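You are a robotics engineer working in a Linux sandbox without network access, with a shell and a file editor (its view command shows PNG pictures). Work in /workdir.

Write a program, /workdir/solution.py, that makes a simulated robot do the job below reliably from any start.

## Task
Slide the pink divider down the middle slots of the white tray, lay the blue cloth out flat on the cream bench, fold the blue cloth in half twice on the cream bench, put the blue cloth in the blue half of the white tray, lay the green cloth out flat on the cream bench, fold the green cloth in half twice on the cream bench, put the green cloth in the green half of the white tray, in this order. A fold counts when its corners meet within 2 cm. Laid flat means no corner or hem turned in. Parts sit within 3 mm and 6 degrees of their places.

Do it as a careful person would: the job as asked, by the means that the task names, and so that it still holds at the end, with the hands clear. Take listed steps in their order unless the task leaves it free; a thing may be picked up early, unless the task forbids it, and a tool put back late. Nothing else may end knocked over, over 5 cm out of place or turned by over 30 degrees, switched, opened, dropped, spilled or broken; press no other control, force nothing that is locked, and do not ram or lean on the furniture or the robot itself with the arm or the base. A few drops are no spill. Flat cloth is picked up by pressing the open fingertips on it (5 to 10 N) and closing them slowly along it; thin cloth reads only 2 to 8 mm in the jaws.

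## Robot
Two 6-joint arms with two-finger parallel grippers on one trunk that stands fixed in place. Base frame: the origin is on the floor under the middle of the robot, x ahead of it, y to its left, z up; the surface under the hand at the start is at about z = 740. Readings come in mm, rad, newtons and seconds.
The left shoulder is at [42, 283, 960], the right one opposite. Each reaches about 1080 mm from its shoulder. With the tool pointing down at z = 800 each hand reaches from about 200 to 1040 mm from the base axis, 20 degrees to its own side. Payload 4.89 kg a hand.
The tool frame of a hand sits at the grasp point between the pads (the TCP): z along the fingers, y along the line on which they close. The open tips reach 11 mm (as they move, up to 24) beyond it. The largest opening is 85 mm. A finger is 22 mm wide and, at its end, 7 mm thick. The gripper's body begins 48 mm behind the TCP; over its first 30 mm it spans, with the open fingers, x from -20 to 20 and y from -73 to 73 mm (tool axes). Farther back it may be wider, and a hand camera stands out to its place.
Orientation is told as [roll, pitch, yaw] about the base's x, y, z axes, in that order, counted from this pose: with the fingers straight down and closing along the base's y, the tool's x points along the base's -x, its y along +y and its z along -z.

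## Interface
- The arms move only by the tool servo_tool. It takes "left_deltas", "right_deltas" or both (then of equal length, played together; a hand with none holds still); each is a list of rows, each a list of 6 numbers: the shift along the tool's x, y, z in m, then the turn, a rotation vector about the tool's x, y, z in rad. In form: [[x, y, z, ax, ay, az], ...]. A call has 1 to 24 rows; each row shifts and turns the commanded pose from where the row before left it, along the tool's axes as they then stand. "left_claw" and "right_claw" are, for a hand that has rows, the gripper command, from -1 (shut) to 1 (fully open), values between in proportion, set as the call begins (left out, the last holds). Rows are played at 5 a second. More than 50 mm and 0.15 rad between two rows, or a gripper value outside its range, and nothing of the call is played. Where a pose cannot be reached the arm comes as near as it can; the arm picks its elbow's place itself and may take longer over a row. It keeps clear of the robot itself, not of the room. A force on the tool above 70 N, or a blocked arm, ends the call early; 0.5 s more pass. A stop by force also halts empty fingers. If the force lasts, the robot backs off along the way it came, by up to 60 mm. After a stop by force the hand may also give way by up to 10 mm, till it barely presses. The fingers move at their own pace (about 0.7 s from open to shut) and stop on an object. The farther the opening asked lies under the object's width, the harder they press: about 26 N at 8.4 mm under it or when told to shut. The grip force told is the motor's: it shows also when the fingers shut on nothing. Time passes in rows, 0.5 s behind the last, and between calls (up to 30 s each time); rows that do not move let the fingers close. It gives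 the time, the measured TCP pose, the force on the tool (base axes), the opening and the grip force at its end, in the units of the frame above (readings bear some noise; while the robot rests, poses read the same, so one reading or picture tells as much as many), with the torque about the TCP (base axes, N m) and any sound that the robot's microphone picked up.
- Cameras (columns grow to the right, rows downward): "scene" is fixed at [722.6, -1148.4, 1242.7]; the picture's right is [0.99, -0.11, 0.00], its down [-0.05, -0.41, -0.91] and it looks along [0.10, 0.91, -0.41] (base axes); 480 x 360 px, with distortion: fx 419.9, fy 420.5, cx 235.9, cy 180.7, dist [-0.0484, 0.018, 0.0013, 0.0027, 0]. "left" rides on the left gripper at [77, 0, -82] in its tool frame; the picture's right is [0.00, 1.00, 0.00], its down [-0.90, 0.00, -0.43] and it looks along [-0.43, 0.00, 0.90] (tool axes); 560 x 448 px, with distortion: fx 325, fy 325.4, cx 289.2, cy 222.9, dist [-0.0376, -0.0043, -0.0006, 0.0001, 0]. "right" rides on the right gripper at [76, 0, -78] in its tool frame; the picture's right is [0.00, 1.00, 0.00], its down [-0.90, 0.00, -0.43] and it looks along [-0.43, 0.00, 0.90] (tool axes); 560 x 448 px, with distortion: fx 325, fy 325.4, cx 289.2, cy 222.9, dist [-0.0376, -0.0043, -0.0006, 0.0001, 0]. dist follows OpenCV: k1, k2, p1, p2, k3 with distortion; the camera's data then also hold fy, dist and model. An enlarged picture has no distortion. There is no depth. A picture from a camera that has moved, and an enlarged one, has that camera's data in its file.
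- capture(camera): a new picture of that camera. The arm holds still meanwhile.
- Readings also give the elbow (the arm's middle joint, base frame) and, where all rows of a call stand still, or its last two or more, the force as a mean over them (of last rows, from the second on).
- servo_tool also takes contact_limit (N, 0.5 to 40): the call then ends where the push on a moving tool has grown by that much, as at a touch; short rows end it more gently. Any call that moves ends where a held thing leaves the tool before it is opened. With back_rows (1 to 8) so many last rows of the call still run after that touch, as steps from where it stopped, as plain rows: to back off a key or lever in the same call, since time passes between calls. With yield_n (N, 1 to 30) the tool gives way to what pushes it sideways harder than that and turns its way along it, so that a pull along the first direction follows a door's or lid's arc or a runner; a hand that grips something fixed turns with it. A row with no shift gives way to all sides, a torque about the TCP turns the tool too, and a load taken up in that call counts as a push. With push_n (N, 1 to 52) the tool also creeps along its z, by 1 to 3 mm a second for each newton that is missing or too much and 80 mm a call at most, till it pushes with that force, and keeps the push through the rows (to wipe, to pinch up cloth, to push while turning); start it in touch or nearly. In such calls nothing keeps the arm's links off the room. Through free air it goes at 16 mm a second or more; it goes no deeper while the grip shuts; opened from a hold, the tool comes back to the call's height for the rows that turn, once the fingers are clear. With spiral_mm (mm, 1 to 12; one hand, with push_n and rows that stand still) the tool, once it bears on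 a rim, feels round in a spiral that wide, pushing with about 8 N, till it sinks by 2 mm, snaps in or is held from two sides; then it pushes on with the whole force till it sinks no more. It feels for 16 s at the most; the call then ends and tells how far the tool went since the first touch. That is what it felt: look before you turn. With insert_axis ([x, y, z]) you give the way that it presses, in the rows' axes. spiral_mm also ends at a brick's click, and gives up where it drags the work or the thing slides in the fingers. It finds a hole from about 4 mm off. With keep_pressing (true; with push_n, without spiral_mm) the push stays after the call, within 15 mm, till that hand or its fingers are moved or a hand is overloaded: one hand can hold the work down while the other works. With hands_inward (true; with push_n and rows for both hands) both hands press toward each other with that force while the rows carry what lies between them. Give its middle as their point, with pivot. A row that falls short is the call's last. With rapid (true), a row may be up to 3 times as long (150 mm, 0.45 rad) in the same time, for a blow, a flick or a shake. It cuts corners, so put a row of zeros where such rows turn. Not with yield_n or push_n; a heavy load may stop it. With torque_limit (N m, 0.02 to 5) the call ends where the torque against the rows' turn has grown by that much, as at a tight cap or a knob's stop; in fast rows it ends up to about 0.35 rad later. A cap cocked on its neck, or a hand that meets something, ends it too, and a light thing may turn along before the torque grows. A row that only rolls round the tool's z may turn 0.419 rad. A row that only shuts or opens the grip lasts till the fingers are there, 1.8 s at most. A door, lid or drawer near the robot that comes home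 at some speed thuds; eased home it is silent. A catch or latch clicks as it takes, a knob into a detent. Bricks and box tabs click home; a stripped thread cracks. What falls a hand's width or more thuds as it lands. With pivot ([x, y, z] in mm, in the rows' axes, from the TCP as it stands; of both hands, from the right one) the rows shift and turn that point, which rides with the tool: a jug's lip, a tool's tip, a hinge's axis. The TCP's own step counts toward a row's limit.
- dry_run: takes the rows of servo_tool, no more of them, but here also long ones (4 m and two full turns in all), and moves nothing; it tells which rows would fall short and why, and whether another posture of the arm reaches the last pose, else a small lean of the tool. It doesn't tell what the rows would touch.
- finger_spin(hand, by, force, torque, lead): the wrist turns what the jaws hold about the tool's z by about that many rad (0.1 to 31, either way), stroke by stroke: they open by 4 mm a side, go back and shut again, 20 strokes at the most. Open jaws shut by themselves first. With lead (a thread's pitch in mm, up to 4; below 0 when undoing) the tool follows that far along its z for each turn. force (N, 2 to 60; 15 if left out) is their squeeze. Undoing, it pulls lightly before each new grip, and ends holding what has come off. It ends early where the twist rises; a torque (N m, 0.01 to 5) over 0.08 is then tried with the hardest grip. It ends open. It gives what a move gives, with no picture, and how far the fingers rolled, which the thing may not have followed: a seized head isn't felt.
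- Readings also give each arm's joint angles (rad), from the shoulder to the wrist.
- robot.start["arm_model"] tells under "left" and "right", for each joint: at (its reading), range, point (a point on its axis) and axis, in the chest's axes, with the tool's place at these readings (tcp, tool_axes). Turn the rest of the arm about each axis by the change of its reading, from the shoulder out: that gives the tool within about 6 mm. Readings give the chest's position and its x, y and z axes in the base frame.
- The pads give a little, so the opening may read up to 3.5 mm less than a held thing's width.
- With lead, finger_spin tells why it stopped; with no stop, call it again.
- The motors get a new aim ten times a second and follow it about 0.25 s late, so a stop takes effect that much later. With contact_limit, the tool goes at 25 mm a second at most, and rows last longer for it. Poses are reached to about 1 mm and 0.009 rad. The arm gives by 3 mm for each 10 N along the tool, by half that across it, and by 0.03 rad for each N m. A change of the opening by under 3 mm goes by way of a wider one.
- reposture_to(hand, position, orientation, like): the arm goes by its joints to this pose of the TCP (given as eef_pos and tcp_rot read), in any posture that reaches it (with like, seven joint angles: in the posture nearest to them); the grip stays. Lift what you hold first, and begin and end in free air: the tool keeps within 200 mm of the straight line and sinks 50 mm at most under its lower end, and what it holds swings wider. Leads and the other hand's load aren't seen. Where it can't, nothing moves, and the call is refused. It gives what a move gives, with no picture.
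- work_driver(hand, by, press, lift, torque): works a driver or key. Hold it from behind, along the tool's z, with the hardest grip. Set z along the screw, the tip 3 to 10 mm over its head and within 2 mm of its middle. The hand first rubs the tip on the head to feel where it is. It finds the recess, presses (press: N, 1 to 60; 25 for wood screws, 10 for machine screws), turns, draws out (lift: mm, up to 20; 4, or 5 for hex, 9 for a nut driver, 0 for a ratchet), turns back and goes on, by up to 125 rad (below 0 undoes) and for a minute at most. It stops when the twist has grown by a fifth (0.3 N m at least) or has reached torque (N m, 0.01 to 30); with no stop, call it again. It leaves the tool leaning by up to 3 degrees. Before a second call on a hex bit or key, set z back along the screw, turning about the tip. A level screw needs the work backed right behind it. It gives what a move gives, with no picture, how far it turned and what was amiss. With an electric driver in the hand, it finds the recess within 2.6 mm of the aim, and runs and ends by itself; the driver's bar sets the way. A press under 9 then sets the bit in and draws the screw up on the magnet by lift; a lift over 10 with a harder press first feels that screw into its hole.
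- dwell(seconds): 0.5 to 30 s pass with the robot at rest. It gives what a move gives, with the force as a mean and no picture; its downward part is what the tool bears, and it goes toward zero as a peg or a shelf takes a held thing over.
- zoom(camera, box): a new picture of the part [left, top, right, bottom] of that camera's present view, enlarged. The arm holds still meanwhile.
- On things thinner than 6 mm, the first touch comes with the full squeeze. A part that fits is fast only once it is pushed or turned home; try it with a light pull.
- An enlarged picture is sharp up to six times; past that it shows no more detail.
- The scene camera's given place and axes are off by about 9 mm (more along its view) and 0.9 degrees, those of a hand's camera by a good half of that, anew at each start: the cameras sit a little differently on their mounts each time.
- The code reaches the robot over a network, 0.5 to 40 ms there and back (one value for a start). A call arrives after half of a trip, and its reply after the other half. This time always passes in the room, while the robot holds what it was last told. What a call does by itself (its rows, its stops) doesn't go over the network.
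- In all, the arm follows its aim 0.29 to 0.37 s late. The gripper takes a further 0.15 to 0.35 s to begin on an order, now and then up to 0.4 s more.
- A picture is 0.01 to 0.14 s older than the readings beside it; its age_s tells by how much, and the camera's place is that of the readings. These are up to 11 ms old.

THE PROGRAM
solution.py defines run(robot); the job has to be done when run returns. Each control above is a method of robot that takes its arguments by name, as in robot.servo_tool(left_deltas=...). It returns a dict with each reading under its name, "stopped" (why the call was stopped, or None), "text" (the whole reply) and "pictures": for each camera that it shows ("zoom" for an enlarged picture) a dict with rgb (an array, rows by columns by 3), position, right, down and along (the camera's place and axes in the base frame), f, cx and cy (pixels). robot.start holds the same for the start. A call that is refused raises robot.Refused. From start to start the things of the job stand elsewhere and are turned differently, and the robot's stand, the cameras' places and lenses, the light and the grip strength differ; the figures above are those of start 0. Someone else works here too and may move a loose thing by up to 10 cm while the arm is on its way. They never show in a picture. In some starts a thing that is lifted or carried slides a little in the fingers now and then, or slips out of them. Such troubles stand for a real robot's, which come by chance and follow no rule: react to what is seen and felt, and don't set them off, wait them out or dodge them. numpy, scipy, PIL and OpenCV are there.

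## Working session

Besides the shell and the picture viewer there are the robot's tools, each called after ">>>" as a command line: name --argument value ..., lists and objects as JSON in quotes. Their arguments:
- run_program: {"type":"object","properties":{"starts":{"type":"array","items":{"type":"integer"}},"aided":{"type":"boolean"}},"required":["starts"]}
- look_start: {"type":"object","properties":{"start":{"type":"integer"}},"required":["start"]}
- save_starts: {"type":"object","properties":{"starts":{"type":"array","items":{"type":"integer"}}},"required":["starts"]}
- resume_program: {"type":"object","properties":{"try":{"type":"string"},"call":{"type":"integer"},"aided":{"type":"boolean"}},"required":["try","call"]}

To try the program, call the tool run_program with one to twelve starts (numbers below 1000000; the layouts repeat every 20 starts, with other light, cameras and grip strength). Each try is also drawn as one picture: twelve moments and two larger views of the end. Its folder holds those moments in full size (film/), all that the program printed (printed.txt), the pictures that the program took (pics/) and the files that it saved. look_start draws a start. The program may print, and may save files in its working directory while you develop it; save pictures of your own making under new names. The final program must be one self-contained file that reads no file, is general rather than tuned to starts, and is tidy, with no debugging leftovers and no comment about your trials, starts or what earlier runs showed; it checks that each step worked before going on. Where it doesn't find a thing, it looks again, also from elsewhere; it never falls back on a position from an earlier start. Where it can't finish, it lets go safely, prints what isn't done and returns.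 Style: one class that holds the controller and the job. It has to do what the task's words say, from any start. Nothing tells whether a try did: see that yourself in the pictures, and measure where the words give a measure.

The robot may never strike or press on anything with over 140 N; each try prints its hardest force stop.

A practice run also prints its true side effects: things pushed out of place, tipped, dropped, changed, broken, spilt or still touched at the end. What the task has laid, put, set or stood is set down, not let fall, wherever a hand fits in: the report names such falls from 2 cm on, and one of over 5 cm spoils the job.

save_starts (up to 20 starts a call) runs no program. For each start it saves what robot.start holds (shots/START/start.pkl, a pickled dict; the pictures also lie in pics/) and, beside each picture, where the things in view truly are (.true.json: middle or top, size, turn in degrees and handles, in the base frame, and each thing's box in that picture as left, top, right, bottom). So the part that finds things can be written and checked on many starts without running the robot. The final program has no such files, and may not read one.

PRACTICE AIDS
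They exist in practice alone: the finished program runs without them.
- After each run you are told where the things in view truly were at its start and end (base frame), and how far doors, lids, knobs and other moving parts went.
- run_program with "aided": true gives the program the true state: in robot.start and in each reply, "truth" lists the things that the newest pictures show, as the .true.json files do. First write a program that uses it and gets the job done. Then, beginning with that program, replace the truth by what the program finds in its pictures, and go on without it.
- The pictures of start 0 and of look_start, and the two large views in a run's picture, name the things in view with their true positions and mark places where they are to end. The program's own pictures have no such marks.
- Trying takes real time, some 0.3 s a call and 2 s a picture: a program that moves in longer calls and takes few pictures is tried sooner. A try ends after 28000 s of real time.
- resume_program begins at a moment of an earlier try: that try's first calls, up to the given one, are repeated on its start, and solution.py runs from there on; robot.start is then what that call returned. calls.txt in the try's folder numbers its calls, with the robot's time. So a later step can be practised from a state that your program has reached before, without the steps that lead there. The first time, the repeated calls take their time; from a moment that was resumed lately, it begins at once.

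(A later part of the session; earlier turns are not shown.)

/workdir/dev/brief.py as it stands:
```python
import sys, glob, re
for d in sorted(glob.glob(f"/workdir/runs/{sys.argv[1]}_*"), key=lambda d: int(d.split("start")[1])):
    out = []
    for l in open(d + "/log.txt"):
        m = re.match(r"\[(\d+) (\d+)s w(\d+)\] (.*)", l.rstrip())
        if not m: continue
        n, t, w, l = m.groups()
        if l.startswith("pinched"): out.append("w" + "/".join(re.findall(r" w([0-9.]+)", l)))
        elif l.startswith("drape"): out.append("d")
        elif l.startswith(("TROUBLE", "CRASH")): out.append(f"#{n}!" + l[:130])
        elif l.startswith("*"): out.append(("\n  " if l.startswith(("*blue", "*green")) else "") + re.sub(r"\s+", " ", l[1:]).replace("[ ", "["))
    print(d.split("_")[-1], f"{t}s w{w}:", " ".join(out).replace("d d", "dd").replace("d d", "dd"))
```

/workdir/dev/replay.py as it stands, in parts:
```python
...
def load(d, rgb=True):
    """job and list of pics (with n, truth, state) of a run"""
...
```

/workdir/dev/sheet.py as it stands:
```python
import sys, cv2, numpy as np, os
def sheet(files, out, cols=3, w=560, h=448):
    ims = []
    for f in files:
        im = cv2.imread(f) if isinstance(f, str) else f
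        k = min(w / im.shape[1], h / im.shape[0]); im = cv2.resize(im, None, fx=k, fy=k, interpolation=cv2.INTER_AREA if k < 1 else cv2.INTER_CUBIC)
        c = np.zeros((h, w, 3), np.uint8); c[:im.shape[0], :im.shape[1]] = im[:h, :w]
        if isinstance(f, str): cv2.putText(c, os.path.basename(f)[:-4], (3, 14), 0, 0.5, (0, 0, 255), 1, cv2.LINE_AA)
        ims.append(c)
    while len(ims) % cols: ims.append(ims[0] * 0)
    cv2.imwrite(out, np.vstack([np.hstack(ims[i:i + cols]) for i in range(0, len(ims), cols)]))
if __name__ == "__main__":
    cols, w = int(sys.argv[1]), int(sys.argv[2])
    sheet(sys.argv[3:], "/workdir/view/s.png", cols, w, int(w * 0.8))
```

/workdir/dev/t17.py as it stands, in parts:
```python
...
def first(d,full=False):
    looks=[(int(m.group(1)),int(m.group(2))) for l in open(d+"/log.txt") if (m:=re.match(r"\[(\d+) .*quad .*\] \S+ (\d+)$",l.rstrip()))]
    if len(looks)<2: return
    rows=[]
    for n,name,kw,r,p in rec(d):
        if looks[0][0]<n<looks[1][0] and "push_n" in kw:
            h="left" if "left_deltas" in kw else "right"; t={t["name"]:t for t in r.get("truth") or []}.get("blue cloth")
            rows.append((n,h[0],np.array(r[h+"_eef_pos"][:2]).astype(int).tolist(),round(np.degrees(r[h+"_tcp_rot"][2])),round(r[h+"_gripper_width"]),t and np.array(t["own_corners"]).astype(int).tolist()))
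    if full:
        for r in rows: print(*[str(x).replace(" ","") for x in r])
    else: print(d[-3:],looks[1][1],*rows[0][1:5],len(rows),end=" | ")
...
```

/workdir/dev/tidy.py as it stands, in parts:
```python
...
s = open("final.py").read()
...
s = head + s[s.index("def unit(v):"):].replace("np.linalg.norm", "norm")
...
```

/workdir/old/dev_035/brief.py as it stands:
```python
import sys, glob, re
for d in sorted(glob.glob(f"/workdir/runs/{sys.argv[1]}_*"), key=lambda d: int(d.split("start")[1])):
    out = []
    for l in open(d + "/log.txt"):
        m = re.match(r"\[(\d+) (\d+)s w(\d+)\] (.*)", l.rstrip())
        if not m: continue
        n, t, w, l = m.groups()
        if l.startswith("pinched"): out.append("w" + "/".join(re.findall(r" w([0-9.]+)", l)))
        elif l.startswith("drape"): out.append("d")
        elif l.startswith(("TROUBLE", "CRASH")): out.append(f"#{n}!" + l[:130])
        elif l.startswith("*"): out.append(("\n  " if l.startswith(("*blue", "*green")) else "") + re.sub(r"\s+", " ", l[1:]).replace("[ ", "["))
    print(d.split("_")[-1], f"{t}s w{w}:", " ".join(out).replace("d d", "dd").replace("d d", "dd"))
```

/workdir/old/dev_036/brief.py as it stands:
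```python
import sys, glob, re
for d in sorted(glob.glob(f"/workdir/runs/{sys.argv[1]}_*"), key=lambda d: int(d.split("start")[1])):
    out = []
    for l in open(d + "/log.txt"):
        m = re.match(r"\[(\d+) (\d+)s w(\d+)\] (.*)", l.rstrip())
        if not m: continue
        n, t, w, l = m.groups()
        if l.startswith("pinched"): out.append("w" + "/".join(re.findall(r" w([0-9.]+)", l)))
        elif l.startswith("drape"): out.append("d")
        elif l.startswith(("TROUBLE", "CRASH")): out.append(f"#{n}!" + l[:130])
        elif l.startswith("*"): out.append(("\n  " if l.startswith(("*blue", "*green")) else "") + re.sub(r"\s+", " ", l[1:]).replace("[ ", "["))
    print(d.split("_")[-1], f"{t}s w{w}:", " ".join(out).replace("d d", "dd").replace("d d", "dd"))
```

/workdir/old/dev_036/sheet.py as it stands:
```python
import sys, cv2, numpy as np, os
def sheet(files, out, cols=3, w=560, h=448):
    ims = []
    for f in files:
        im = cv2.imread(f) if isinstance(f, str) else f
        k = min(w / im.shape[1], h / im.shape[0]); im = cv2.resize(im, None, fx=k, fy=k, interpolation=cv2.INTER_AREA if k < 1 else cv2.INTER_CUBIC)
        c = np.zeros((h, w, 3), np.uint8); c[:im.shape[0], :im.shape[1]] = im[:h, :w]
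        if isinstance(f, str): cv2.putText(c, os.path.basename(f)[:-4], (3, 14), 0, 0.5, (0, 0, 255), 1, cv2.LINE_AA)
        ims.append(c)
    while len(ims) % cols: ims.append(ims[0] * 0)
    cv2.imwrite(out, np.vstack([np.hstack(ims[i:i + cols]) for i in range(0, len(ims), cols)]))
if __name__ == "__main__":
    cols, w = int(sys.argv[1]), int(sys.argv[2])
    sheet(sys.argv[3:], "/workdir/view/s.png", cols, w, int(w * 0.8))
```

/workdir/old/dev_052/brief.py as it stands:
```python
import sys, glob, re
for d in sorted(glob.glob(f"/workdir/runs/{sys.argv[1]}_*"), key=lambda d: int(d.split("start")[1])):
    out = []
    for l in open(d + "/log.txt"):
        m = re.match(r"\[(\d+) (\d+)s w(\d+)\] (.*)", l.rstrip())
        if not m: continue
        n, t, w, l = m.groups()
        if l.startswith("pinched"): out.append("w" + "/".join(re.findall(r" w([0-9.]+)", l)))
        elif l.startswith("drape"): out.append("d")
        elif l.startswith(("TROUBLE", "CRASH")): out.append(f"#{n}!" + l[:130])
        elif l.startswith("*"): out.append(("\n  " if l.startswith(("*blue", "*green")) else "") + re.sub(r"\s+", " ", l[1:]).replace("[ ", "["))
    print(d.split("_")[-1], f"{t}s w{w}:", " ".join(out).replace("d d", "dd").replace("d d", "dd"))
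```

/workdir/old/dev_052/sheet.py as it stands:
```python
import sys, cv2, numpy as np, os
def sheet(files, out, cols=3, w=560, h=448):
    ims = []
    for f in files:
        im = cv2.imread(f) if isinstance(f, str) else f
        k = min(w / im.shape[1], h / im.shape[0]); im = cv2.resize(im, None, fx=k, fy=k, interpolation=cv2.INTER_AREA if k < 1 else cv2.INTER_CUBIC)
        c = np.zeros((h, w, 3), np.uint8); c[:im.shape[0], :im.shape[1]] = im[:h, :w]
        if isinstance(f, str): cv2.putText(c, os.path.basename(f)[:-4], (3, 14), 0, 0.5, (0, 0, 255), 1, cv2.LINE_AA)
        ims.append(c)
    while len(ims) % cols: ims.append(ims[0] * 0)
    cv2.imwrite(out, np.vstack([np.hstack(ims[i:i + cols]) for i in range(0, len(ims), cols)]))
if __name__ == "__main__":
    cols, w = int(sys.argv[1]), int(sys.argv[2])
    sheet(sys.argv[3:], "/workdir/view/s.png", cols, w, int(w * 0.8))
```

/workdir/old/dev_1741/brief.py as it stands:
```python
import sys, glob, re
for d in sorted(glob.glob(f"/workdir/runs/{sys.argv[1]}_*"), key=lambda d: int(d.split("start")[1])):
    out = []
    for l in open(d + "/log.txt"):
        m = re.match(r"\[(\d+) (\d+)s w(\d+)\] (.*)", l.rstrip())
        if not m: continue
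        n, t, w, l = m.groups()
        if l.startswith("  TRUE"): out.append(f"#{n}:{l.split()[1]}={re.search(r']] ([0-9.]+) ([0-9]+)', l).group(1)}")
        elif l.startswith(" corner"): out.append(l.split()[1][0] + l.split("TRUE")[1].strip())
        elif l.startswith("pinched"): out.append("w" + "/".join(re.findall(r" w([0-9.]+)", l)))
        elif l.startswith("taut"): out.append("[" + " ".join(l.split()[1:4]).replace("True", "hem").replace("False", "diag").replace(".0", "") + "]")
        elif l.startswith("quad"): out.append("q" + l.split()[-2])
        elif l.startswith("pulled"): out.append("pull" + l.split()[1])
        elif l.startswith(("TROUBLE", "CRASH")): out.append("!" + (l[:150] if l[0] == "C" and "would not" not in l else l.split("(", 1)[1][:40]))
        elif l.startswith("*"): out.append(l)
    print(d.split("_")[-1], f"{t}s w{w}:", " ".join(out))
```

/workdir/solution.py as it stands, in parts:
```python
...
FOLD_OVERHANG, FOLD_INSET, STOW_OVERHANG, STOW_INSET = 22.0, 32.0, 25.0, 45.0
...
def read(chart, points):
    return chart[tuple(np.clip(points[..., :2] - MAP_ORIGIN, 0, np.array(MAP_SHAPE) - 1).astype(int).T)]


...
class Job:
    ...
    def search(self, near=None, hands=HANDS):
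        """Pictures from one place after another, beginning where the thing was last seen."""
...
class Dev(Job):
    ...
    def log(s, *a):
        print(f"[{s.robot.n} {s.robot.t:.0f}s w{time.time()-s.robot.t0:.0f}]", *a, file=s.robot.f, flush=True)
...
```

>>> run_program --starts '[320,323,254,1008,1015,248,318,239,267,1003]' --aided true

```text
start 320: the program ran to its end; ended at 945 s after 603 calls; force stops 0; side effects: none; picture: runs/075_start320/film.png
truly, at the start (base frame, mm): pink divider middle [882.0, -98.0, 769.0], turned -117.0 degrees; blue cloth middle [591.0, 192.0, 758.0], its own corners [[541.0, 289.0, 742.0], [538.0, 195.0, 741.0], [585.0, 93.0, 741.0], [669.0, 233.0, 742.0]], 31% lying open; cream bench top [768.0, -76.0, 740.0], turned -90.0 degrees; blue half of the white tray top [582.0, -386.0, 743.0], turned -90.0 degrees; green cloth middle [808.0, 244.0, 755.0], its own corners [[793.0, 214.0, 745.0], [809.0, 119.0, 741.0], [855.0, 172.0, 741.0], [855.0, 356.0, 741.0]], 37% lying open; green half of the white tray top [774.0, -386.0, 743.0], turned -90.0 degrees; white cloth tray middle [678.0, -386.0, 758.0], turned -90.0 degrees
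truly, at the end (base frame, mm): pink divider middle [678.0, -385.0, 769.0], turned -90.0 degrees; blue cloth middle [577.0, -382.0, 747.0], its own corners [[515.0, -312.0, 745.0], [513.0, -318.0, 745.0], [513.0, -324.0, 747.0], [514.0, -320.0, 746.0]], 27% lying open; cream bench top [768.0, -76.0, 740.0], turned -90.0 degrees; blue half of the white tray top [582.0, -385.0, 743.0], turned -90.0 degrees; green cloth middle [771.0, -383.0, 747.0], its own corners [[709.0, -314.0, 749.0], [710.0, -317.0, 745.0], [708.0, -318.0, 745.0], [706.0, -323.0, 749.0]], 27% lying open; green half of the white tray top [774.0, -385.0, 743.0], turned -90.0 degrees; white cloth tray middle [678.0, -385.0, 758.0], turned -90.0 degrees; orange club t-shirt middle [671.0, 648.0, 785.0], its own corners (two of the hem, then the upper outer ends) [[630.0, 577.0, 742.0], [657.0, 615.0, 741.0], [790.0, 589.0, 745.0], [702.0, 582.0, 744.0]], the middle of its top edge [697.0, 645.0, 841.0], 14% lying open

start 323: the program ran to its end; ended at 970 s after 611 calls; force stops 0; side effects: none; picture: runs/075_start323/film.png
truly, at the start (base frame, mm): pink divider middle [910.0, -87.0, 769.0], turned -82.0 degrees; blue cloth middle [591.0, 192.0, 758.0], its own corners [[541.0, 289.0, 742.0], [538.0, 195.0, 741.0], [585.0, 93.0, 741.0], [669.0, 233.0, 742.0]], 31% lying open; cream bench top [768.0, -76.0, 740.0], turned -90.0 degrees; blue half of the white tray top [582.0, -386.0, 743.0], turned -90.0 degrees; green cloth middle [808.0, 244.0, 755.0], its own corners [[793.0, 214.0, 745.0], [809.0, 119.0, 741.0], [855.0, 172.0, 741.0], [855.0, 356.0, 741.0]], 37% lying open; green half of the white tray top [774.0, -386.0, 743.0], turned -90.0 degrees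; white cloth tray middle [678.0, -386.0, 758.0], turned -90.0 degrees
truly, at the end (base frame, mm): pink divider middle [676.0, -384.0, 769.0], turned -90.0 degrees; blue cloth middle [574.0, -383.0, 746.0], its own corners [[510.0, -319.0, 747.0], [512.0, -313.0, 746.0], [513.0, -315.0, 745.0], [515.0, -321.0, 745.0]], 27% lying open; cream bench top [768.0, -76.0, 740.0], turned -90.0 degrees; blue half of the white tray top [581.0, -384.0, 743.0], turned -90.0 degrees; green cloth middle [769.0, -380.0, 746.0], its own corners [[710.0, -311.0, 745.0], [710.0, -317.0, 745.0], [704.0, -316.0, 749.0], [708.0, -313.0, 746.0]], 27% lying open; green half of the white tray top [773.0, -384.0, 743.0], turned -90.0 degrees; white cloth tray middle [677.0, -384.0, 758.0], turned -90.0 degrees; orange club t-shirt middle [671.0, 648.0, 785.0], its own corners (two of the hem, then the upper outer ends) [[630.0, 577.0, 742.0], [657.0, 615.0, 741.0], [790.0, 589.0, 745.0], [702.0, 582.0, 744.0]], the middle of its top edge [697.0, 645.0, 841.0], 14% lying open

start 254: the program ran to its end; ended at 683 s after 432 calls; force stops 0; side effects: none; picture: runs/075_start254/film.png
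truly, at the start (base frame, mm): pink divider middle [899.0, -42.0, 769.0], turned -65.0 degrees; blue cloth middle [591.0, 192.0, 758.0], its own corners [[541.0, 289.0, 742.0], [538.0, 195.0, 741.0], [585.0, 93.0, 741.0], [669.0, 233.0, 742.0]], 31% lying open; cream bench top [768.0, -76.0, 740.0], turned -90.0 degrees; blue half of the white tray top [582.0, -386.0, 743.0], turned -90.0 degrees; green cloth middle [808.0, 244.0, 755.0], its own corners [[793.0, 214.0, 745.0], [809.0, 119.0, 741.0], [855.0, 172.0, 741.0], [855.0, 356.0, 741.0]], 37% lying open; green half of the white tray top [774.0, -386.0, 743.0], turned -90.0 degrees; white cloth tray middle [678.0, -386.0, 758.0], turned -90.0 degrees
truly, at the end (base frame, mm): pink divider middle [678.0, -386.0, 769.0], turned -90.0 degrees; blue cloth middle [575.0, -383.0, 749.0], its own corners [[514.0, -316.0, 748.0], [516.0, -317.0, 746.0], [514.0, -318.0, 745.0], [515.0, -322.0, 749.0]], 24% lying open; cream bench top [768.0, -76.0, 740.0], turned -90.0 degrees; blue half of the white tray top [581.0, -386.0, 743.0], turned -90.0 degrees; green cloth middle [772.0, -378.0, 748.0], its own corners [[709.0, -311.0, 745.0], [743.0, -317.0, 745.0], [709.0, -314.0, 749.0], [713.0, -312.0, 746.0]], 26% lying open; green half of the white tray top [773.0, -385.0, 743.0], turned -90.0 degrees; white cloth tray middle [677.0, -385.0, 758.0], turned -90.0 degrees; orange club t-shirt middle [671.0, 648.0, 785.0], its own corners (two of the hem, then the upper outer ends) [[630.0, 577.0, 742.0], [657.0, 615.0, 741.0], [790.0, 589.0, 745.0], [702.0, 582.0, 744.0]], the middle of its top edge [697.0, 645.0, 841.0], 14% lying open

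start 1008: the program ran to its end; ended at 1043 s after 684 calls; force stops 0; side effects: none; picture: runs/075_start1008/film.png
truly, at the start (base frame, mm): pink divider middle [887.0, -18.0, 769.0], turned -70.0 degrees; blue cloth middle [591.0, 192.0, 758.0], its own corners [[541.0, 289.0, 742.0], [538.0, 195.0, 741.0], [585.0, 93.0, 741.0], [669.0, 233.0, 742.0]], 31% lying open; cream bench top [768.0, -76.0, 740.0], turned -90.0 degrees; blue half of the white tray top [582.0, -386.0, 743.0], turned -90.0 degrees; green cloth middle [808.0, 244.0, 755.0], its own corners [[793.0, 214.0, 745.0], [809.0, 119.0, 741.0], [855.0, 172.0, 741.0], [855.0, 356.0, 741.0]], 37% lying open; green half of the white tray top [774.0, -386.0, 743.0], turned -90.0 degrees; white cloth tray middle [678.0, -386.0, 758.0], turned -90.0 degrees
truly, at the end (base frame, mm): pink divider middle [678.0, -387.0, 769.0], turned -90.0 degrees; blue cloth middle [576.0, -379.0, 746.0], its own corners [[512.0, -313.0, 747.0], [517.0, -309.0, 747.0], [514.0, -308.0, 746.0], [515.0, -317.0, 745.0]], 26% lying open; cream bench top [768.0, -76.0, 740.0], turned -90.0 degrees; blue half of the white tray top [582.0, -386.0, 743.0], turned -90.0 degrees; green cloth middle [772.0, -382.0, 747.0], its own corners [[706.0, -322.0, 750.0], [713.0, -316.0, 750.0], [707.0, -314.0, 750.0], [710.0, -316.0, 748.0]], 27% lying open; green half of the white tray top [774.0, -386.0, 743.0], turned -90.0 degrees; white cloth tray middle [678.0, -386.0, 758.0], turned -90.0 degrees; orange club t-shirt middle [671.0, 648.0, 785.0], its own corners (two of the hem, then the upper outer ends) [[630.0, 577.0, 742.0], [657.0, 615.0, 741.0], [790.0, 589.0, 745.0], [702.0, 582.0, 744.0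]], the middle of its top edge [697.0, 645.0, 841.0], 14% lying open
Starting over: the green cloth is bunched in the fingers.

start 1015: the program ran to its end; ended at 770 s after 471 calls; force stops 0; side effects: none; picture: runs/075_start1015/film.png
truly, at the start (base frame, mm): pink divider middle [904.0, -150.0, 769.0], turned -108.0 degrees; blue cloth middle [591.0, 192.0, 758.0], its own corners [[541.0, 289.0, 742.0], [538.0, 195.0, 741.0], [585.0, 93.0, 741.0], [669.0, 233.0, 742.0]], 31% lying open; cream bench top [768.0, -76.0, 740.0], turned -90.0 degrees; blue half of the white tray top [582.0, -386.0, 743.0], turned -90.0 degrees; green cloth middle [808.0, 244.0, 755.0], its own corners [[793.0, 214.0, 745.0], [809.0, 119.0, 741.0], [855.0, 172.0, 741.0], [855.0, 356.0, 741.0]], 37% lying open; green half of the white tray top [774.0, -386.0, 743.0], turned -90.0 degrees; white cloth tray middle [678.0, -386.0, 758.0], turned -90.0 degrees
truly, at the end (base frame, mm): pink divider middle [679.0, -385.0, 769.0], turned -90.0 degrees; blue cloth middle [581.0, -381.0, 747.0], its own corners [[517.0, -313.0, 751.0], [517.0, -315.0, 750.0], [518.0, -317.0, 745.0], [518.0, -320.0, 751.0]], 27% lying open; cream bench top [768.0, -76.0, 740.0], turned -90.0 degrees; blue half of the white tray top [583.0, -384.0, 743.0], turned -90.0 degrees; green cloth middle [774.0, -384.0, 746.0], its own corners [[708.0, -318.0, 749.0], [711.0, -324.0, 746.0], [709.0, -324.0, 745.0], [711.0, -326.0, 749.0]], 27% lying open; green half of the white tray top [775.0, -384.0, 743.0], turned -90.0 degrees; white cloth tray middle [679.0, -384.0, 758.0], turned -90.0 degrees; orange club t-shirt middle [671.0, 648.0, 785.0], its own corners (two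 of the hem, then the upper outer ends) [[630.0, 577.0, 742.0], [657.0, 615.0, 741.0], [790.0, 589.0, 745.0], [702.0, 582.0, 744.0]], the middle of its top edge [697.0, 645.0, 841.0], 14% lying open

start 248: the program ran to its end; ended at 722 s after 451 calls; force stops 0; side effects: none; picture: runs/075_start248/film.png
truly, at the start (base frame, mm): pink divider middle [887.0, -18.0, 769.0], turned -70.0 degrees; blue cloth middle [591.0, 192.0, 758.0], its own corners [[541.0, 289.0, 742.0], [538.0, 195.0, 741.0], [585.0, 93.0, 741.0], [669.0, 233.0, 742.0]], 31% lying open; cream bench top [768.0, -76.0, 740.0], turned -90.0 degrees; blue half of the white tray top [582.0, -386.0, 743.0], turned -90.0 degrees; green cloth middle [808.0, 244.0, 755.0], its own corners [[793.0, 214.0, 745.0], [809.0, 119.0, 741.0], [855.0, 172.0, 741.0], [855.0, 356.0, 741.0]], 37% lying open; green half of the white tray top [774.0, -386.0, 743.0], turned -90.0 degrees; white cloth tray middle [678.0, -386.0, 758.0], turned -90.0 degrees
truly, at the end (base frame, mm): pink divider middle [679.0, -385.0, 769.0], turned -90.0 degrees; blue cloth middle [581.0, -381.0, 747.0], its own corners [[514.0, -316.0, 748.0], [520.0, -316.0, 746.0], [517.0, -315.0, 745.0], [516.0, -324.0, 749.0]], 27% lying open; cream bench top [768.0, -76.0, 740.0], turned -90.0 degrees; blue half of the white tray top [583.0, -384.0, 743.0], turned -90.0 degrees; green cloth middle [774.0, -381.0, 746.0], its own corners [[708.0, -323.0, 748.0], [712.0, -317.0, 747.0], [709.0, -313.0, 746.0], [713.0, -316.0, 745.0]], 27% lying open; green half of the white tray top [775.0, -384.0, 743.0], turned -90.0 degrees; white cloth tray middle [679.0, -384.0, 758.0], turned -90.0 degrees;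 orange club t-shirt middle [671.0, 648.0, 785.0], its own corners (two of the hem, then the upper outer ends) [[630.0, 577.0, 742.0], [657.0, 615.0, 741.0], [790.0, 589.0, 745.0], [702.0, 582.0, 744.0]], the middle of its top edge [697.0, 645.0, 841.0], 14% lying open

start 318: the program ran to its end; ended at 1081 s after 665 calls; force stops 0; side effects: none; picture: runs/075_start318/film.png
truly, at the start (base frame, mm): pink divider middle [857.0, 9.0, 769.0], turned -75.0 degrees; blue cloth middle [591.0, 192.0, 758.0], its own corners [[541.0, 290.0, 742.0], [538.0, 196.0, 741.0], [584.0, 94.0, 741.0], [669.0, 233.0, 742.0]], 31% lying open; cream bench top [768.0, -76.0, 740.0], turned -90.0 degrees; blue half of the white tray top [582.0, -386.0, 743.0], turned -90.0 degrees; green cloth middle [808.0, 245.0, 755.0], its own corners [[793.0, 214.0, 745.0], [809.0, 119.0, 741.0], [855.0, 172.0, 741.0], [855.0, 357.0, 741.0]], 37% lying open; green half of the white tray top [774.0, -386.0, 743.0], turned -90.0 degrees; white cloth tray middle [678.0, -386.0, 758.0], turned -90.0 degrees
truly, at the end (base frame, mm): pink divider middle [679.0, -387.0, 769.0], turned -90.0 degrees; blue cloth middle [580.0, -383.0, 747.0], its own corners [[517.0, -318.0, 745.0], [517.0, -320.0, 750.0], [516.0, -316.0, 747.0], [517.0, -319.0, 746.0]], 26% lying open; cream bench top [768.0, -76.0, 740.0], turned -90.0 degrees; blue half of the white tray top [582.0, -387.0, 743.0], turned -90.0 degrees; green cloth middle [772.0, -382.0, 747.0], its own corners [[709.0, -313.0, 745.0], [718.0, -313.0, 747.0], [712.0, -313.0, 749.0], [711.0, -319.0, 751.0]], 27% lying open; green half of the white tray top [774.0, -387.0, 743.0], turned -90.0 degrees;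 white cloth tray middle [678.0, -387.0, 758.0], turned -90.0 degrees; orange club t-shirt middle [671.0, 648.0, 785.0], its own corners (two of the hem, then the upper outer ends) [[630.0, 577.0, 742.0], [656.0, 616.0, 741.0], [789.0, 590.0, 745.0], [702.0, 583.0, 744.0]], the middle of its top edge [697.0, 646.0, 841.0], 14% lying open
Starting over: the green cloth does not lie neatly.

start 239: the program ran to its end; ended at 716 s after 457 calls; force stops 0; side effects: none; picture: runs/075_start239/film.png
truly, at the start (base frame, mm): pink divider middle [870.0, -97.0, 769.0], turned -83.0 degrees; blue cloth middle [591.0, 192.0, 758.0], its own corners [[541.0, 289.0, 742.0], [538.0, 195.0, 741.0], [585.0, 93.0, 741.0], [669.0, 233.0, 742.0]], 31% lying open; cream bench top [768.0, -76.0, 740.0], turned -90.0 degrees; blue half of the white tray top [582.0, -386.0, 743.0], turned -90.0 degrees; green cloth middle [808.0, 244.0, 755.0], its own corners [[793.0, 214.0, 745.0], [809.0, 119.0, 741.0], [855.0, 172.0, 741.0], [855.0, 356.0, 741.0]], 37% lying open; green half of the white tray top [774.0, -386.0, 743.0], turned -90.0 degrees; white cloth tray middle [678.0, -386.0, 758.0], turned -90.0 degrees; orange club t-shirt middle [671.0, 648.0, 785.0], its own corners (two of the hem, then the upper outer ends) [[630.0, 577.0, 742.0], [657.0, 615.0, 741.0], [790.0, 589.0, 745.0], [702.0, 582.0, 744.0]], the middle of its top edge [697.0, 645.0, 841.0], 14% lying open
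truly, at the end (base frame, mm): pink divider middle [678.0, -385.0, 769.0], turned -90.0 degrees; blue cloth middle [576.0, -378.0, 747.0], its own corners [[514.0, -312.0, 745.0], [512.0, -315.0, 750.0], [511.0, -310.0, 747.0], [514.0, -313.0, 746.0]], 27% lying open; cream bench top [768.0, -76.0, 740.0], turned -90.0 degrees; blue half of the white tray top [582.0, -385.0, 743.0], turned -90.0 degrees; green cloth middle [771.0, -381.0, 747.0], its own corners [[711.0, -312.0, 748.0], [708.0, -317.0, 746.0], [705.0, -315.0, 745.0], [709.0, -321.0, 748.0]], 27% lying open; green half of the white tray top [774.0, -384.0, 743.0], turned -90.0 degrees; white cloth tray middle [678.0, -385.0, 758.0], turned -90.0 degrees; orange club t-shirt middle [671.0, 648.0, 785.0], its own corners (two of the hem, then the upper outer ends) [[630.0, 577.0, 742.0], [657.0, 615.0, 741.0], [790.0, 589.0, 745.0], [702.0, 582.0, 744.0]], the middle of its top edge [697.0, 645.0, 841.0], 14% lying open

start 267: the program ran to its end; ended at 711 s after 462 calls; force stops 0; side effects: none; picture: runs/075_start267/film.png
truly, at the start (base frame, mm): pink divider middle [902.0, -150.0, 769.0], turned -94.0 degrees; blue cloth middle [591.0, 192.0, 758.0], its own corners [[541.0, 289.0, 742.0], [538.0, 195.0, 741.0], [585.0, 93.0, 741.0], [669.0, 233.0, 742.0]], 31% lying open; cream bench top [768.0, -76.0, 740.0], turned -90.0 degrees; blue half of the white tray top [582.0, -386.0, 743.0], turned -90.0 degrees; green cloth middle [808.0, 244.0, 755.0], its own corners [[793.0, 214.0, 745.0], [809.0, 119.0, 741.0], [855.0, 172.0, 741.0], [855.0, 356.0, 741.0]], 37% lying open; green half of the white tray top [774.0, -386.0, 743.0], turned -90.0 degrees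; white cloth tray middle [678.0, -386.0, 758.0], turned -90.0 degrees
truly, at the end (base frame, mm): pink divider middle [678.0, -386.0, 769.0], turned -90.0 degrees; blue cloth middle [576.0, -382.0, 746.0], its own corners [[513.0, -319.0, 747.0], [519.0, -312.0, 747.0], [517.0, -311.0, 746.0], [520.0, -315.0, 745.0]], 27% lying open; cream bench top [768.0, -76.0, 740.0], turned -90.0 degrees; blue half of the white tray top [581.0, -385.0, 743.0], turned -90.0 degrees; green cloth middle [769.0, -383.0, 747.0], its own corners [[707.0, -315.0, 750.0], [708.0, -319.0, 746.0], [707.0, -318.0, 745.0], [708.0, -321.0, 750.0]], 26% lying open; green half of the white tray top [773.0, -386.0, 743.0], turned -90.0 degrees; white cloth tray middle [677.0, -385.0, 758.0], turned -90.0 degrees; orange club t-shirt middle [671.0, 648.0, 785.0], its own corners (two of the hem, then the upper outer ends) [[630.0, 577.0, 742.0], [657.0, 615.0, 741.0], [790.0, 589.0, 745.0], [702.0, 582.0, 744.0]], the middle of its top edge [697.0, 645.0, 841.0], 14% lying open

start 1003: the program ran to its end; ended at 727 s after 458 calls; force stops 0; side effects: none; picture: runs/075_start1003/film.png
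truly, at the start (base frame, mm): pink divider middle [910.0, -87.0, 769.0], turned -82.0 degrees; blue cloth middle [591.0, 192.0, 758.0], its own corners [[541.0, 289.0, 742.0], [538.0, 195.0, 741.0], [585.0, 93.0, 741.0], [669.0, 233.0, 742.0]], 31% lying open; cream bench top [768.0, -76.0, 740.0], turned -90.0 degrees; blue half of the white tray top [582.0, -386.0, 743.0], turned -90.0 degrees; green cloth middle [808.0, 244.0, 755.0], its own corners [[793.0, 214.0, 745.0], [809.0, 119.0, 741.0], [855.0, 172.0, 741.0], [855.0, 356.0, 741.0]], 37% lying open; green half of the white tray top [774.0, -386.0, 743.0], turned -90.0 degrees; white cloth tray middle [678.0, -386.0, 758.0], turned -90.0 degrees
truly, at the end (base frame, mm): pink divider middle [677.0, -385.0, 769.0], turned -90.0 degrees; blue cloth middle [577.0, -385.0, 746.0], its own corners [[513.0, -323.0, 747.0], [519.0, -316.0, 747.0], [517.0, -315.0, 745.0], [516.0, -321.0, 745.0]], 27% lying open; cream bench top [768.0, -76.0, 740.0], turned -90.0 degrees; blue half of the white tray top [582.0, -385.0, 743.0], turned -90.0 degrees; green cloth middle [772.0, -382.0, 747.0], its own corners [[709.0, -312.0, 749.0], [712.0, -319.0, 746.0], [710.0, -317.0, 745.0], [710.0, -319.0, 749.0]], 26% lying open; green half of the white tray top [774.0, -385.0, 743.0], turned -90.0 degrees; white cloth tray middle [678.0, -385.0, 758.0], turned -90.0 degrees; orange club t-shirt middle [671.0, 648.0, 785.0], its own corners (two of the hem, then the upper outer ends) [[630.0, 577.0, 742.0], [657.0, 615.0, 741.0], [790.0, 589.0, 745.0], [702.0, 582.0, 744.0]], the middle of its top edge [697.0, 645.0, 841.0], 14% lying open
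```

```bash
cd /workdir; python3 dev/brief.py 075; grep -h -A4 "TRUE laid" runs/075_*/log.txt | grep TRUE | sed 's/.*TRUE//' | cut -c1-92
```

```text
start239 713s w1820: take 
  blue ddd open 1.0 w1.6/1.8 m1 [2 5] w2.0/1.9 m2 7 m2 6 w3.3 m2 6 m2 6 seen 1.0 0 True 
  green ddd open 1.0 w1.6/1.7 m1 [5 6] w1.8/1.9 m2 11 m2 10 w3.3 m2 8 m2 9 seen 1.0 0 True
start248 718s w1815: take take 
  blue ddd open 0.99 w1.8/1.8 m1 [6 4] w2.3/2.1 m2 9 m2 9 w3.2 m2 10 m2 10 seen 1.0 0 True 
  green dd open 0.99 w1.6/1.6 m1 [3 6] w2.3/2.2 m2 9 m2 8 w3.2 m2 10 m2 10 seen 1.0 0 True
start254 680s w1799: take 
  blue ddd open 0.99 w1.6/1.6 m1 [4 8] w2.2/2.1 m2 5 m2 5 w3.2 m2 6 m2 6 seen 1.0 0 True 
  green dd open 0.99 w1.7/1.5 m1 [6 6] w2.0/1.9 m2 6 m2 6 w2.9 m2 34 m2 35 seen 1.0 0 True
start267 709s w1790: take 
  blue ddd open 0.99 w1.8/1.6 m1 [4 5] w2.1/2.2 m2 6 m2 6 w3.4 m2 9 m2 9 seen 1.0 0 True 
  green ddd open 1.0 w1.5/1.9 m1 [4 6] w2.1/1.9 m2 12 m2 12 w3.2 m2 7 m2 6 seen 1.0 0 True
start318 1078s w2607: take take 
  blue ddd open 1.0 w1.7/1.8 m1 [5 3] w1.9/1.9 m2 6 m2 6 w3.6 m2 17 m2 3 seen 1.0 0 True 
  green dd open 0.37 w1.8/1.3 m1 [156 70] #368!TROUBLE the green cloth does not lie neatly sides:1096 < sides:1391 < fold:1165 < put_away:1260 m2 242 seen 0.0 0 False 
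  green ddd shake shake ddd open 0.37 w1.4/1.7 m1 [156 70] w1.9/1.8 m2 242 m2 242 w3.2 m2 242 m2 10 seen 1.0 0 True
start320 942s w2344: take 
  blue dd open 0.98 w1.5/1.5 m1 [3 2] w1.9/2.1 m2 11 m2 10 w3.1 m2 12 m2 12 seen 1.0 0 True 
  green dddddd shake shake ddd open 0.98 w1.5/1.8 m1 [6 9] w2.1/2.1 m2 7 m2 7 w2.9 m2 9 m2 9 seen 1.0 0 True
start323 967s w2329: take 
  blue dd open 0.98 w1.6/1.7 m1 [5 5] w2.5/2.0 m2 10 m2 10 w3.4 m2 9 m2 9 seen 1.0 0 True 
  green dddddd shake shake ddd open 1.0 w1.6/1.7 m1 [6 19] w2.0/2.2 m2 9 m2 8 w3.2 m2 8 m2 9 seen 1.0 0 True
start1003 724s w1798: take 
  blue ddd open 1.0 w1.6/1.6 m1 [6 1] w2.1/2.1 m2 7 m2 7 w3.2 m2 10 m2 9 seen 1.0 0 True 
  green ddd open 1.0 w1.4/1.7 m1 [5 5] w2.2/2.0 m2 12 m2 13 w2.9 m2 8 m2 8 seen 1.0 0 True
start1008 1040s w2505: take 
  blue dd open 0.99 w1.5/1.6 m1 [4 8] w2.1/2.2 m2 12 m2 12 w3.2 m2 8 m2 9 seen 1.0 0 True 
  green dddddd shake shake ddd open 0.97 #516!TROUBLE the green cloth is bunched in the fingers clamp:1142 < clamp:1397 < fold:1161 < put_away:1260 m2 382 seen 0.0 0 False 
  green d open 1.0 w1.6/1.8 m1 [14 5] w2.2/2.0 m2 7 m2 7 w3.4 m2 9 m2 9 seen 1.0 0 True
start1015 767s w1942: take 
  blue dddd open 1.0 w1.6/1.7 m1 [3 19] w2.0/2.0 m2 9 m2 9 w3.2 m2 7 m2 7 seen 1.0 0 True 
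  green ddd open 1.0 w1.5/1.9 m1 [8 4] w2.1/2.2 m2 14 m2 14 w3.4 m2 9 m2 9 seen 1.0 0 True
 laid [[511, -323, 747], [518, -316, 747], [516, -315, 745], [515, -321, 745]] 0.27 761.0 [9
 look [[513, -323, 747], [519, -316, 747], [517, -315, 745], [516, -321, 745]] 0.27 762.0 [9
 laid [[708, -312, 749], [710, -319, 746], [709, -317, 745], [708, -319, 749]] 0.26 761.0 [7
 look [[709, -312, 749], [712, -319, 746], [710, -317, 745], [710, -319, 749]] 0.26 761.0 [8
 laid [[512, -313, 747], [517, -309, 747], [514, -309, 746], [515, -317, 745]] 0.26 763.0 [6
 look [[512, -313, 747], [517, -309, 747], [514, -308, 746], [515, -317, 745]] 0.26 763.0 [6
 laid [[705, -321, 749], [712, -315, 749], [706, -314, 750], [709, -315, 748]] 0.27 758.0 [9
 look [[706, -322, 750], [713, -316, 750], [707, -314, 750], [710, -316, 748]] 0.27 758.0 [9
 laid [[516, -312, 751], [516, -314, 750], [517, -316, 745], [517, -319, 751]] 0.27 761.0 [2
 look [[517, -313, 751], [517, -315, 750], [518, -317, 745], [518, -320, 751]] 0.27 760.0 [2
 laid [[707, -317, 749], [710, -323, 746], [708, -323, 745], [710, -325, 749]] 0.27 757.0 [7
 look [[708, -318, 749], [711, -324, 746], [709, -324, 745], [711, -326, 749]] 0.27 757.0 [7
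 laid [[513, -312, 745], [512, -315, 750], [511, -310, 747], [513, -313, 746]] 0.27 758.0 [5
 look [[514, -312, 745], [512, -315, 750], [511, -310, 747], [514, -313, 746]] 0.27 758.0 [6
 laid [[710, -313, 748], [707, -317, 746], [704, -316, 745], [708, -321, 748]] 0.27 758.0 [5
 look [[711, -312, 748], [708, -317, 746], [705, -315, 745], [709, -321, 748]] 0.27 758.0 [6
 laid [[513, -316, 748], [519, -315, 746], [516, -314, 745], [515, -323, 749]] 0.27 758.0 [6
 look [[514, -316, 748], [520, -316, 746], [517, -315, 745], [516, -324, 749]] 0.27 758.0 [6
 laid [[706, -323, 748], [711, -317, 747], [708, -314, 746], [712, -316, 745]] 0.27 758.0 [7
 look [[708, -323, 748], [712, -317, 747], [709, -313, 746], [713, -316, 745]] 0.27 757.0 [7
 laid [[513, -315, 748], [515, -316, 746], [513, -317, 745], [514, -321, 749]] 0.25 765.0 [3
 look [[514, -316, 748], [516, -317, 746], [514, -318, 745], [515, -322, 749]] 0.24 764.0 [3
 laid [[707, -312, 745], [741, -317, 745], [707, -316, 750], [710, -313, 746]] 0.26 767.0 [3
 look [[709, -311, 745], [743, -317, 745], [709, -314, 749], [713, -312, 746]] 0.26 765.0 [3
 laid [[512, -319, 747], [517, -312, 747], [516, -312, 746], [518, -316, 745]] 0.26 759.0 [8
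 look [[513, -319, 747], [519, -312, 747], [517, -311, 746], [520, -315, 745]] 0.27 759.0 [9
 laid [[706, -315, 750], [707, -320, 746], [706, -319, 745], [707, -322, 750]] 0.25 758.0 [6
 look [[707, -315, 750], [708, -319, 746], [707, -318, 745], [708, -321, 750]] 0.26 758.0 [5
 laid [[517, -323, 760], [518, -331, 775], [517, -323, 769], [518, -323, 761]] 0.25 775.0 [1
 look [[517, -318, 744], [518, -319, 746], [517, -316, 745], [517, -319, 745]] 0.26 761.0 [2
 laid [[793, 214, 745], [809, 119, 741], [855, 172, 741], [855, 357, 741]] 0.37 788.0 [ 96.4
 look [[709, -313, 745], [718, -313, 747], [712, -313, 749], [711, -319, 751]] 0.27 759.0 [9
 laid [[514, -312, 745], [513, -318, 745], [512, -324, 747], [514, -320, 746]] 0.25 758.0 [6
 look [[515, -312, 745], [513, -318, 745], [513, -324, 747], [514, -320, 746]] 0.27 758.0 [6
 laid [[708, -314, 749], [709, -317, 745], [707, -318, 745], [705, -323, 749]] 0.27 759.0 [5
 look [[709, -314, 749], [710, -317, 745], [708, -318, 745], [706, -323, 749]] 0.27 759.0 [5
 laid [[510, -318, 747], [512, -312, 746], [513, -315, 745], [515, -320, 745]] 0.26 758.0 [6
 look [[510, -319, 747], [512, -313, 746], [513, -316, 745], [515, -321, 745]] 0.27 758.0 [6
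 laid [[710, -312, 745], [710, -317, 745], [704, -316, 749], [708, -313, 746]] 0.26 758.0 [5
 look [[710, -311, 745], [710, -317, 745], [704, -316, 749], [708, -313, 746]] 0.27 758.0 [6
```

```bash
cd /workdir/dev && tail -16 ../runs/075_start254/log.txt | cut -c1-170; cat > t24.py <<'E'
import re
from replay import *
from sheet import sheet
j, pics = load("/workdir/runs/075_start254"); ims = []
for p in pics[-9:]:
    t = p["truth"]["green cloth"]; print(p["n"], np.array(t["own_corners"]).astype(int).tolist(), p["state"]["right_eef_pos"])
    im = p["rgb"][:, :, ::-1].copy(); cv2.putText(im, str(p["n"]), (3, 24), 0, 0.9, (0, 255, 255), 2); ims.append(im)
sheet([ims[k] for k in (2, 4, 5, 6)], "/workdir/view/s.png", 2, 700, 560)
E
python3 t24.py
```

```text
[352 553s w1526]   TRUE  [[715, 67, 742], [712, 62, 741], [699, 65, 767], [700, 62, 768]] 0.26 773.0 [ 5.9 29.2  3.3 30.4]
[358 563s w1540]   TRUE look [[715, 67, 742], [712, 62, 741], [711, 66, 745], [714, 63, 743]] 0.27 754.0 [5.9 5.7 4.7 4.2]
[358 563s w1540] quad [139.9 135.8 136.9 131.9] [189.4 195.6] 2.6 0
[358 563s w1540] *m2 6
[386 607s w1642]   TRUE look [[716, 66, 742], [712, 61, 741], [712, 65, 746], [715, 62, 743]] 0.27 751.0 [6.5 6.4 5.2 4.2]
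[386 607s w1642] quad [137.7 137.  136.4 131.8] [190.  193.8] 2.7 0
[386 607s w1642] *m2 6
[397 628s w1686]   TRUE look [[434, -70, 728], [437, -65, 730], [433, -70, 742], [431, -67, 736]] 0.27 751.0 [ 6.2 13.6  7.   9.1]
[397 628s w1686] quad [137.5 139.3 133.2 137.7] [192.1 195.2] 4.2 0
[409 644s w1712] pinched r:[461.7 -26.3 752.7] F[-0.5  0.3 -0.2] w2.9 g27.5 
[413 656s w1752]   TRUE  [[708, -327, 775], [729, -324, 760], [707, -338, 777], [710, -331, 776]] 0.23 779.0 [26.  31.1  7.7  4.6]
[417 660s w1762]   TRUE laid [[707, -312, 745], [741, -317, 745], [707, -316, 750], [710, -313, 746]] 0.26 767.0 [34.4 34.4  5.8  3.3]
[417 660s w1762] *m2 34
[431 680s w1799]   TRUE look [[709, -311, 745], [743, -317, 745], [709, -314, 749], [713, -312, 746]] 0.26 765.0 [34.5 34.4  5.4  4.2]
[431 680s w1799] *m2 35
[431 680s w1799] *seen 1.0 0 True
386 [[716, 66, 742], [712, 61, 741], [712, 65, 746], [715, 62, 743]] [686.7, -20.6, 1119.0]
388 [[716, 66, 742], [712, 61, 741], [712, 65, 746], [715, 62, 743]] [645.0, -5.7, 856.8]
397 [[434, -70, 728], [437, -65, 730], [433, -70, 742], [431, -67, 736]] [404.8, -430.1, 992.1]
399 [[434, -70, 728], [437, -65, 730], [433, -70, 742], [431, -67, 736]] [676.0, -322.6, 949.0]
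401 [[434, -70, 728], [437, -65, 730], [433, -70, 742], [431, -67, 736]] [458.1, -25.3, 805.6]
412 [[710, -419, 932], [714, -423, 927], [709, -428, 935], [712, -421, 933]] [752.2, -420.9, 935.4]
417 [[707, -312, 745], [741, -317, 745], [707, -316, 750], [710, -313, 746]] [836.5, -382.5, 970.6]
429 [[709, -311, 745], [743, -317, 745], [709, -314, 749], [713, -312, 746]] [677.8, -325.1, 946.5]
431 [[709, -311, 745], [743, -317, 745], [709, -314, 749], [713, -312, 746]] [836.5, -382.6, 976.3]
```

View /workdir/view/s.png

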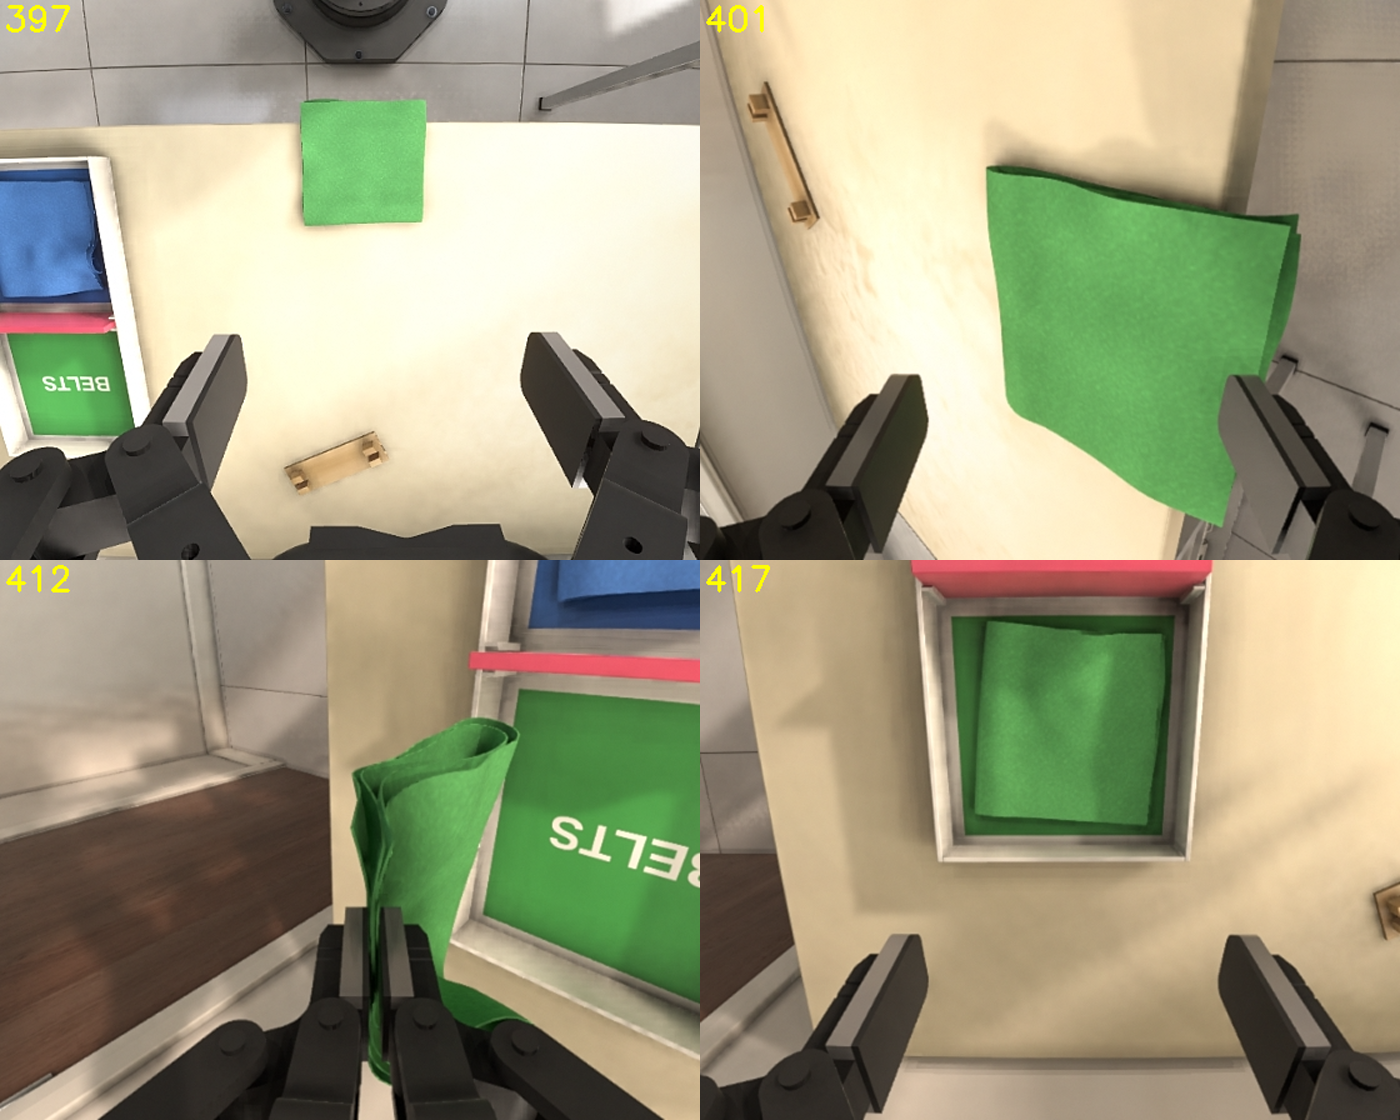

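```bash
cd /workdir && cat > dev/wing.py <<'E'
import glob, re, ast, sys, numpy as np
for k in sys.argv[1:]:
    rows = []
    fs = sorted(glob.glob(f"/workdir/runs/{k}_*/log.txt"))
    if not fs: continue
    src = open(fs[0][:-7] + "solution.py").read()
    m = re.search(r"^.*STOW_INSET.* = (.*)$", src, re.M)
    for f in fs:
        L = open(f).read().split("\n")
        for i, l in enumerate(L):
            q = re.search(r"TRUE  (\[\[.*?\]\])", l)
            if q:
                c = np.array(ast.literal_eval(q.group(1)))
                if c[:, 1].max() < -280:
                    seen = next((x for x in L[i:i + 8] if "*seen" in x), "")
                    rows.append(f"{np.linalg.norm(c[:, None] - c, axis=2).max():.0f}" + ("" if "True" in seen else "!"))
    if rows: print(k, m and m.group(1), " ".join(sorted(rows, key=lambda r: int(r.strip("!")))))
E
python3 dev/wing.py 0{40..75}; python3 dev/brief.py 056 | head -20;python3 dev/brief.py 057| head; python3 dev/brief.py 058 | head; grep -n -B9 TROUBLE runs/075_start318/log.txt runs/075_start1008/log.txt | cut -d- -f3- | cut -c1-190
```

```text
052 None 7! 9! 11! 11! 11! 11! 11! 12! 12! 12! 12! 13! 13! 13! 13! 14! 14! 15! 17! 18! 19! 22! 23! 25!
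053 None 7 8 8 8 10 10 11 12 12 12 12 13 13 14 14 14 15 15 17 17 20 21 22 24
056 22.0, 20.0, 25.0, 45.0 19
057 22.0, 20.0, 25.0, 45.0 17
058 22.0, 20.0, 25.0, 45.0 16
059 22.0, 20.0, 25.0, 45.0 7 7 9 9 10 10 11 11 11 12 12 12 13 14 14 15 16 16 16 17 17 22 26 31
061 22.0, 20.0, 25.0, 45.0 14
064 22.0, 32.0, 25.0, 45.0 7 10 10 11 11 12 12 12 12 13 13 13 14 16 16 16 17 21 22 24 134!
066 22.0, 32.0, 25.0, 45.0 11 12 12 13 14 14 14 14 14 15 15 15 15 15 16 17 17 17 18 19 20 22 24 32
068 22.0, 32.0, 25.0, 45.0 7 11 11 12 13 13 13 14 14 15 15 15 15 15 16 16 17 17 18 20 20 21 29 32
072 22.0, 32.0, 25.0, 45.0 21! 21!
074 22.0, 32.0, 25.0, 45.0 19!
075 22.0, 32.0, 25.0, 45.0 7 9 9 10 11 12 13 13 13 13 15 15 16 17 17 18 19 19 31
start215 346s w135: m2 12 w3.4 m2 14 seen 1.0 0 True
start215 347s w147: m2 12 w3.2 m2 13 seen 1.0 0 True
start215 383s w221: m2 12 m2 12 w3.2 m2 10 seen 1.0 0 True
[341 556s w1408] quad [268.7 270.2 261.8 275.6] [386.  375.1] 6.1 268
[341 556s w1408] *open 0.37
[350 570s w1424]   TRUE look [[793, 214, 745], [809, 119, 741], [855, 172, 741], [855, 357, 741]] 0.37 788.0 [ 96.4  70.2 185.  155.9]
[350 570s w1424] quad [273.2 265.9 261.3 260.6] [382.6 367.6] 8.6 0
[360 586s w1443] pinched l:[460.3  99.6 751.7] F[-0.3  1.   0.8] w1.8 g31.8 r:[ 461.3 -109.7  753. ] F[-0.2  0.9 -0.6] w1.3 g31.9 
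[362 591s w1455]   TRUE  [[793, 214, 745], [809, 119, 741], [855, 172, 741], [855, 357, 741]] 0.37 788.0 [ 96.4  70.2 185.  155.9]
[368 602s w1468]   TRUE look [[793, 214, 745], [809, 119, 741], [855, 172, 741], [855, 357, 741]] 0.37 788.0 [ 96.4  70.2 185.  155.9]
[368 602s w1468] quad [276.8 268.  133.4 137. ] [311.9 296. ] 11.0 0
[368 602s w1468] *m1 [156  70]
runs/075_start318/log.txt:60:[368 602s w1468] TROUBLE the green cloth does not lie neatly sides:1096 < sides:1391 < fold:1165 < put_away:1260

[451 680s w1746] drape
[474 713s w1805]   TRUE look [[770, 116, 741], [500, 104, 741], [511, -94, 741], [744, -116, 741]] 0.88 758.0 [270.3 198.3 234.  233.5]
[474 713s w1805] quad [229.2 274.9 251.7 273.2] [351.9 376.5] 31.4 255
[474 713s w1805] drape
[497 745s w1850]   TRUE look [[782, -130, 741], [768, 134, 741], [497, 133, 741], [510, -133, 747]] 0.97 749.0 [264.4 271.  266.4 272.1]
[497 745s w1850] quad [271.3 273.9 262.4 272.4] [377.5 386.1] 6.3 269
[497 745s w1850] *open 0.97
[506 760s w1864]   TRUE look [[710, -132, 741], [706, 133, 741], [441, 142, 728], [440, -125, 732]] 0.98 748.0 [265.  265.5 267.  270.2]
[506 760s w1864] quad [274.3 262.1 262.3 258.5] [366.3 381.1] 7.1 0
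runs/075_start1008/log.txt:76:[516 776s w1882] TROUBLE the green cloth is bunched in the fingers clamp:1142 < clamp:1397 < fold:1161 < put_away:1260
```

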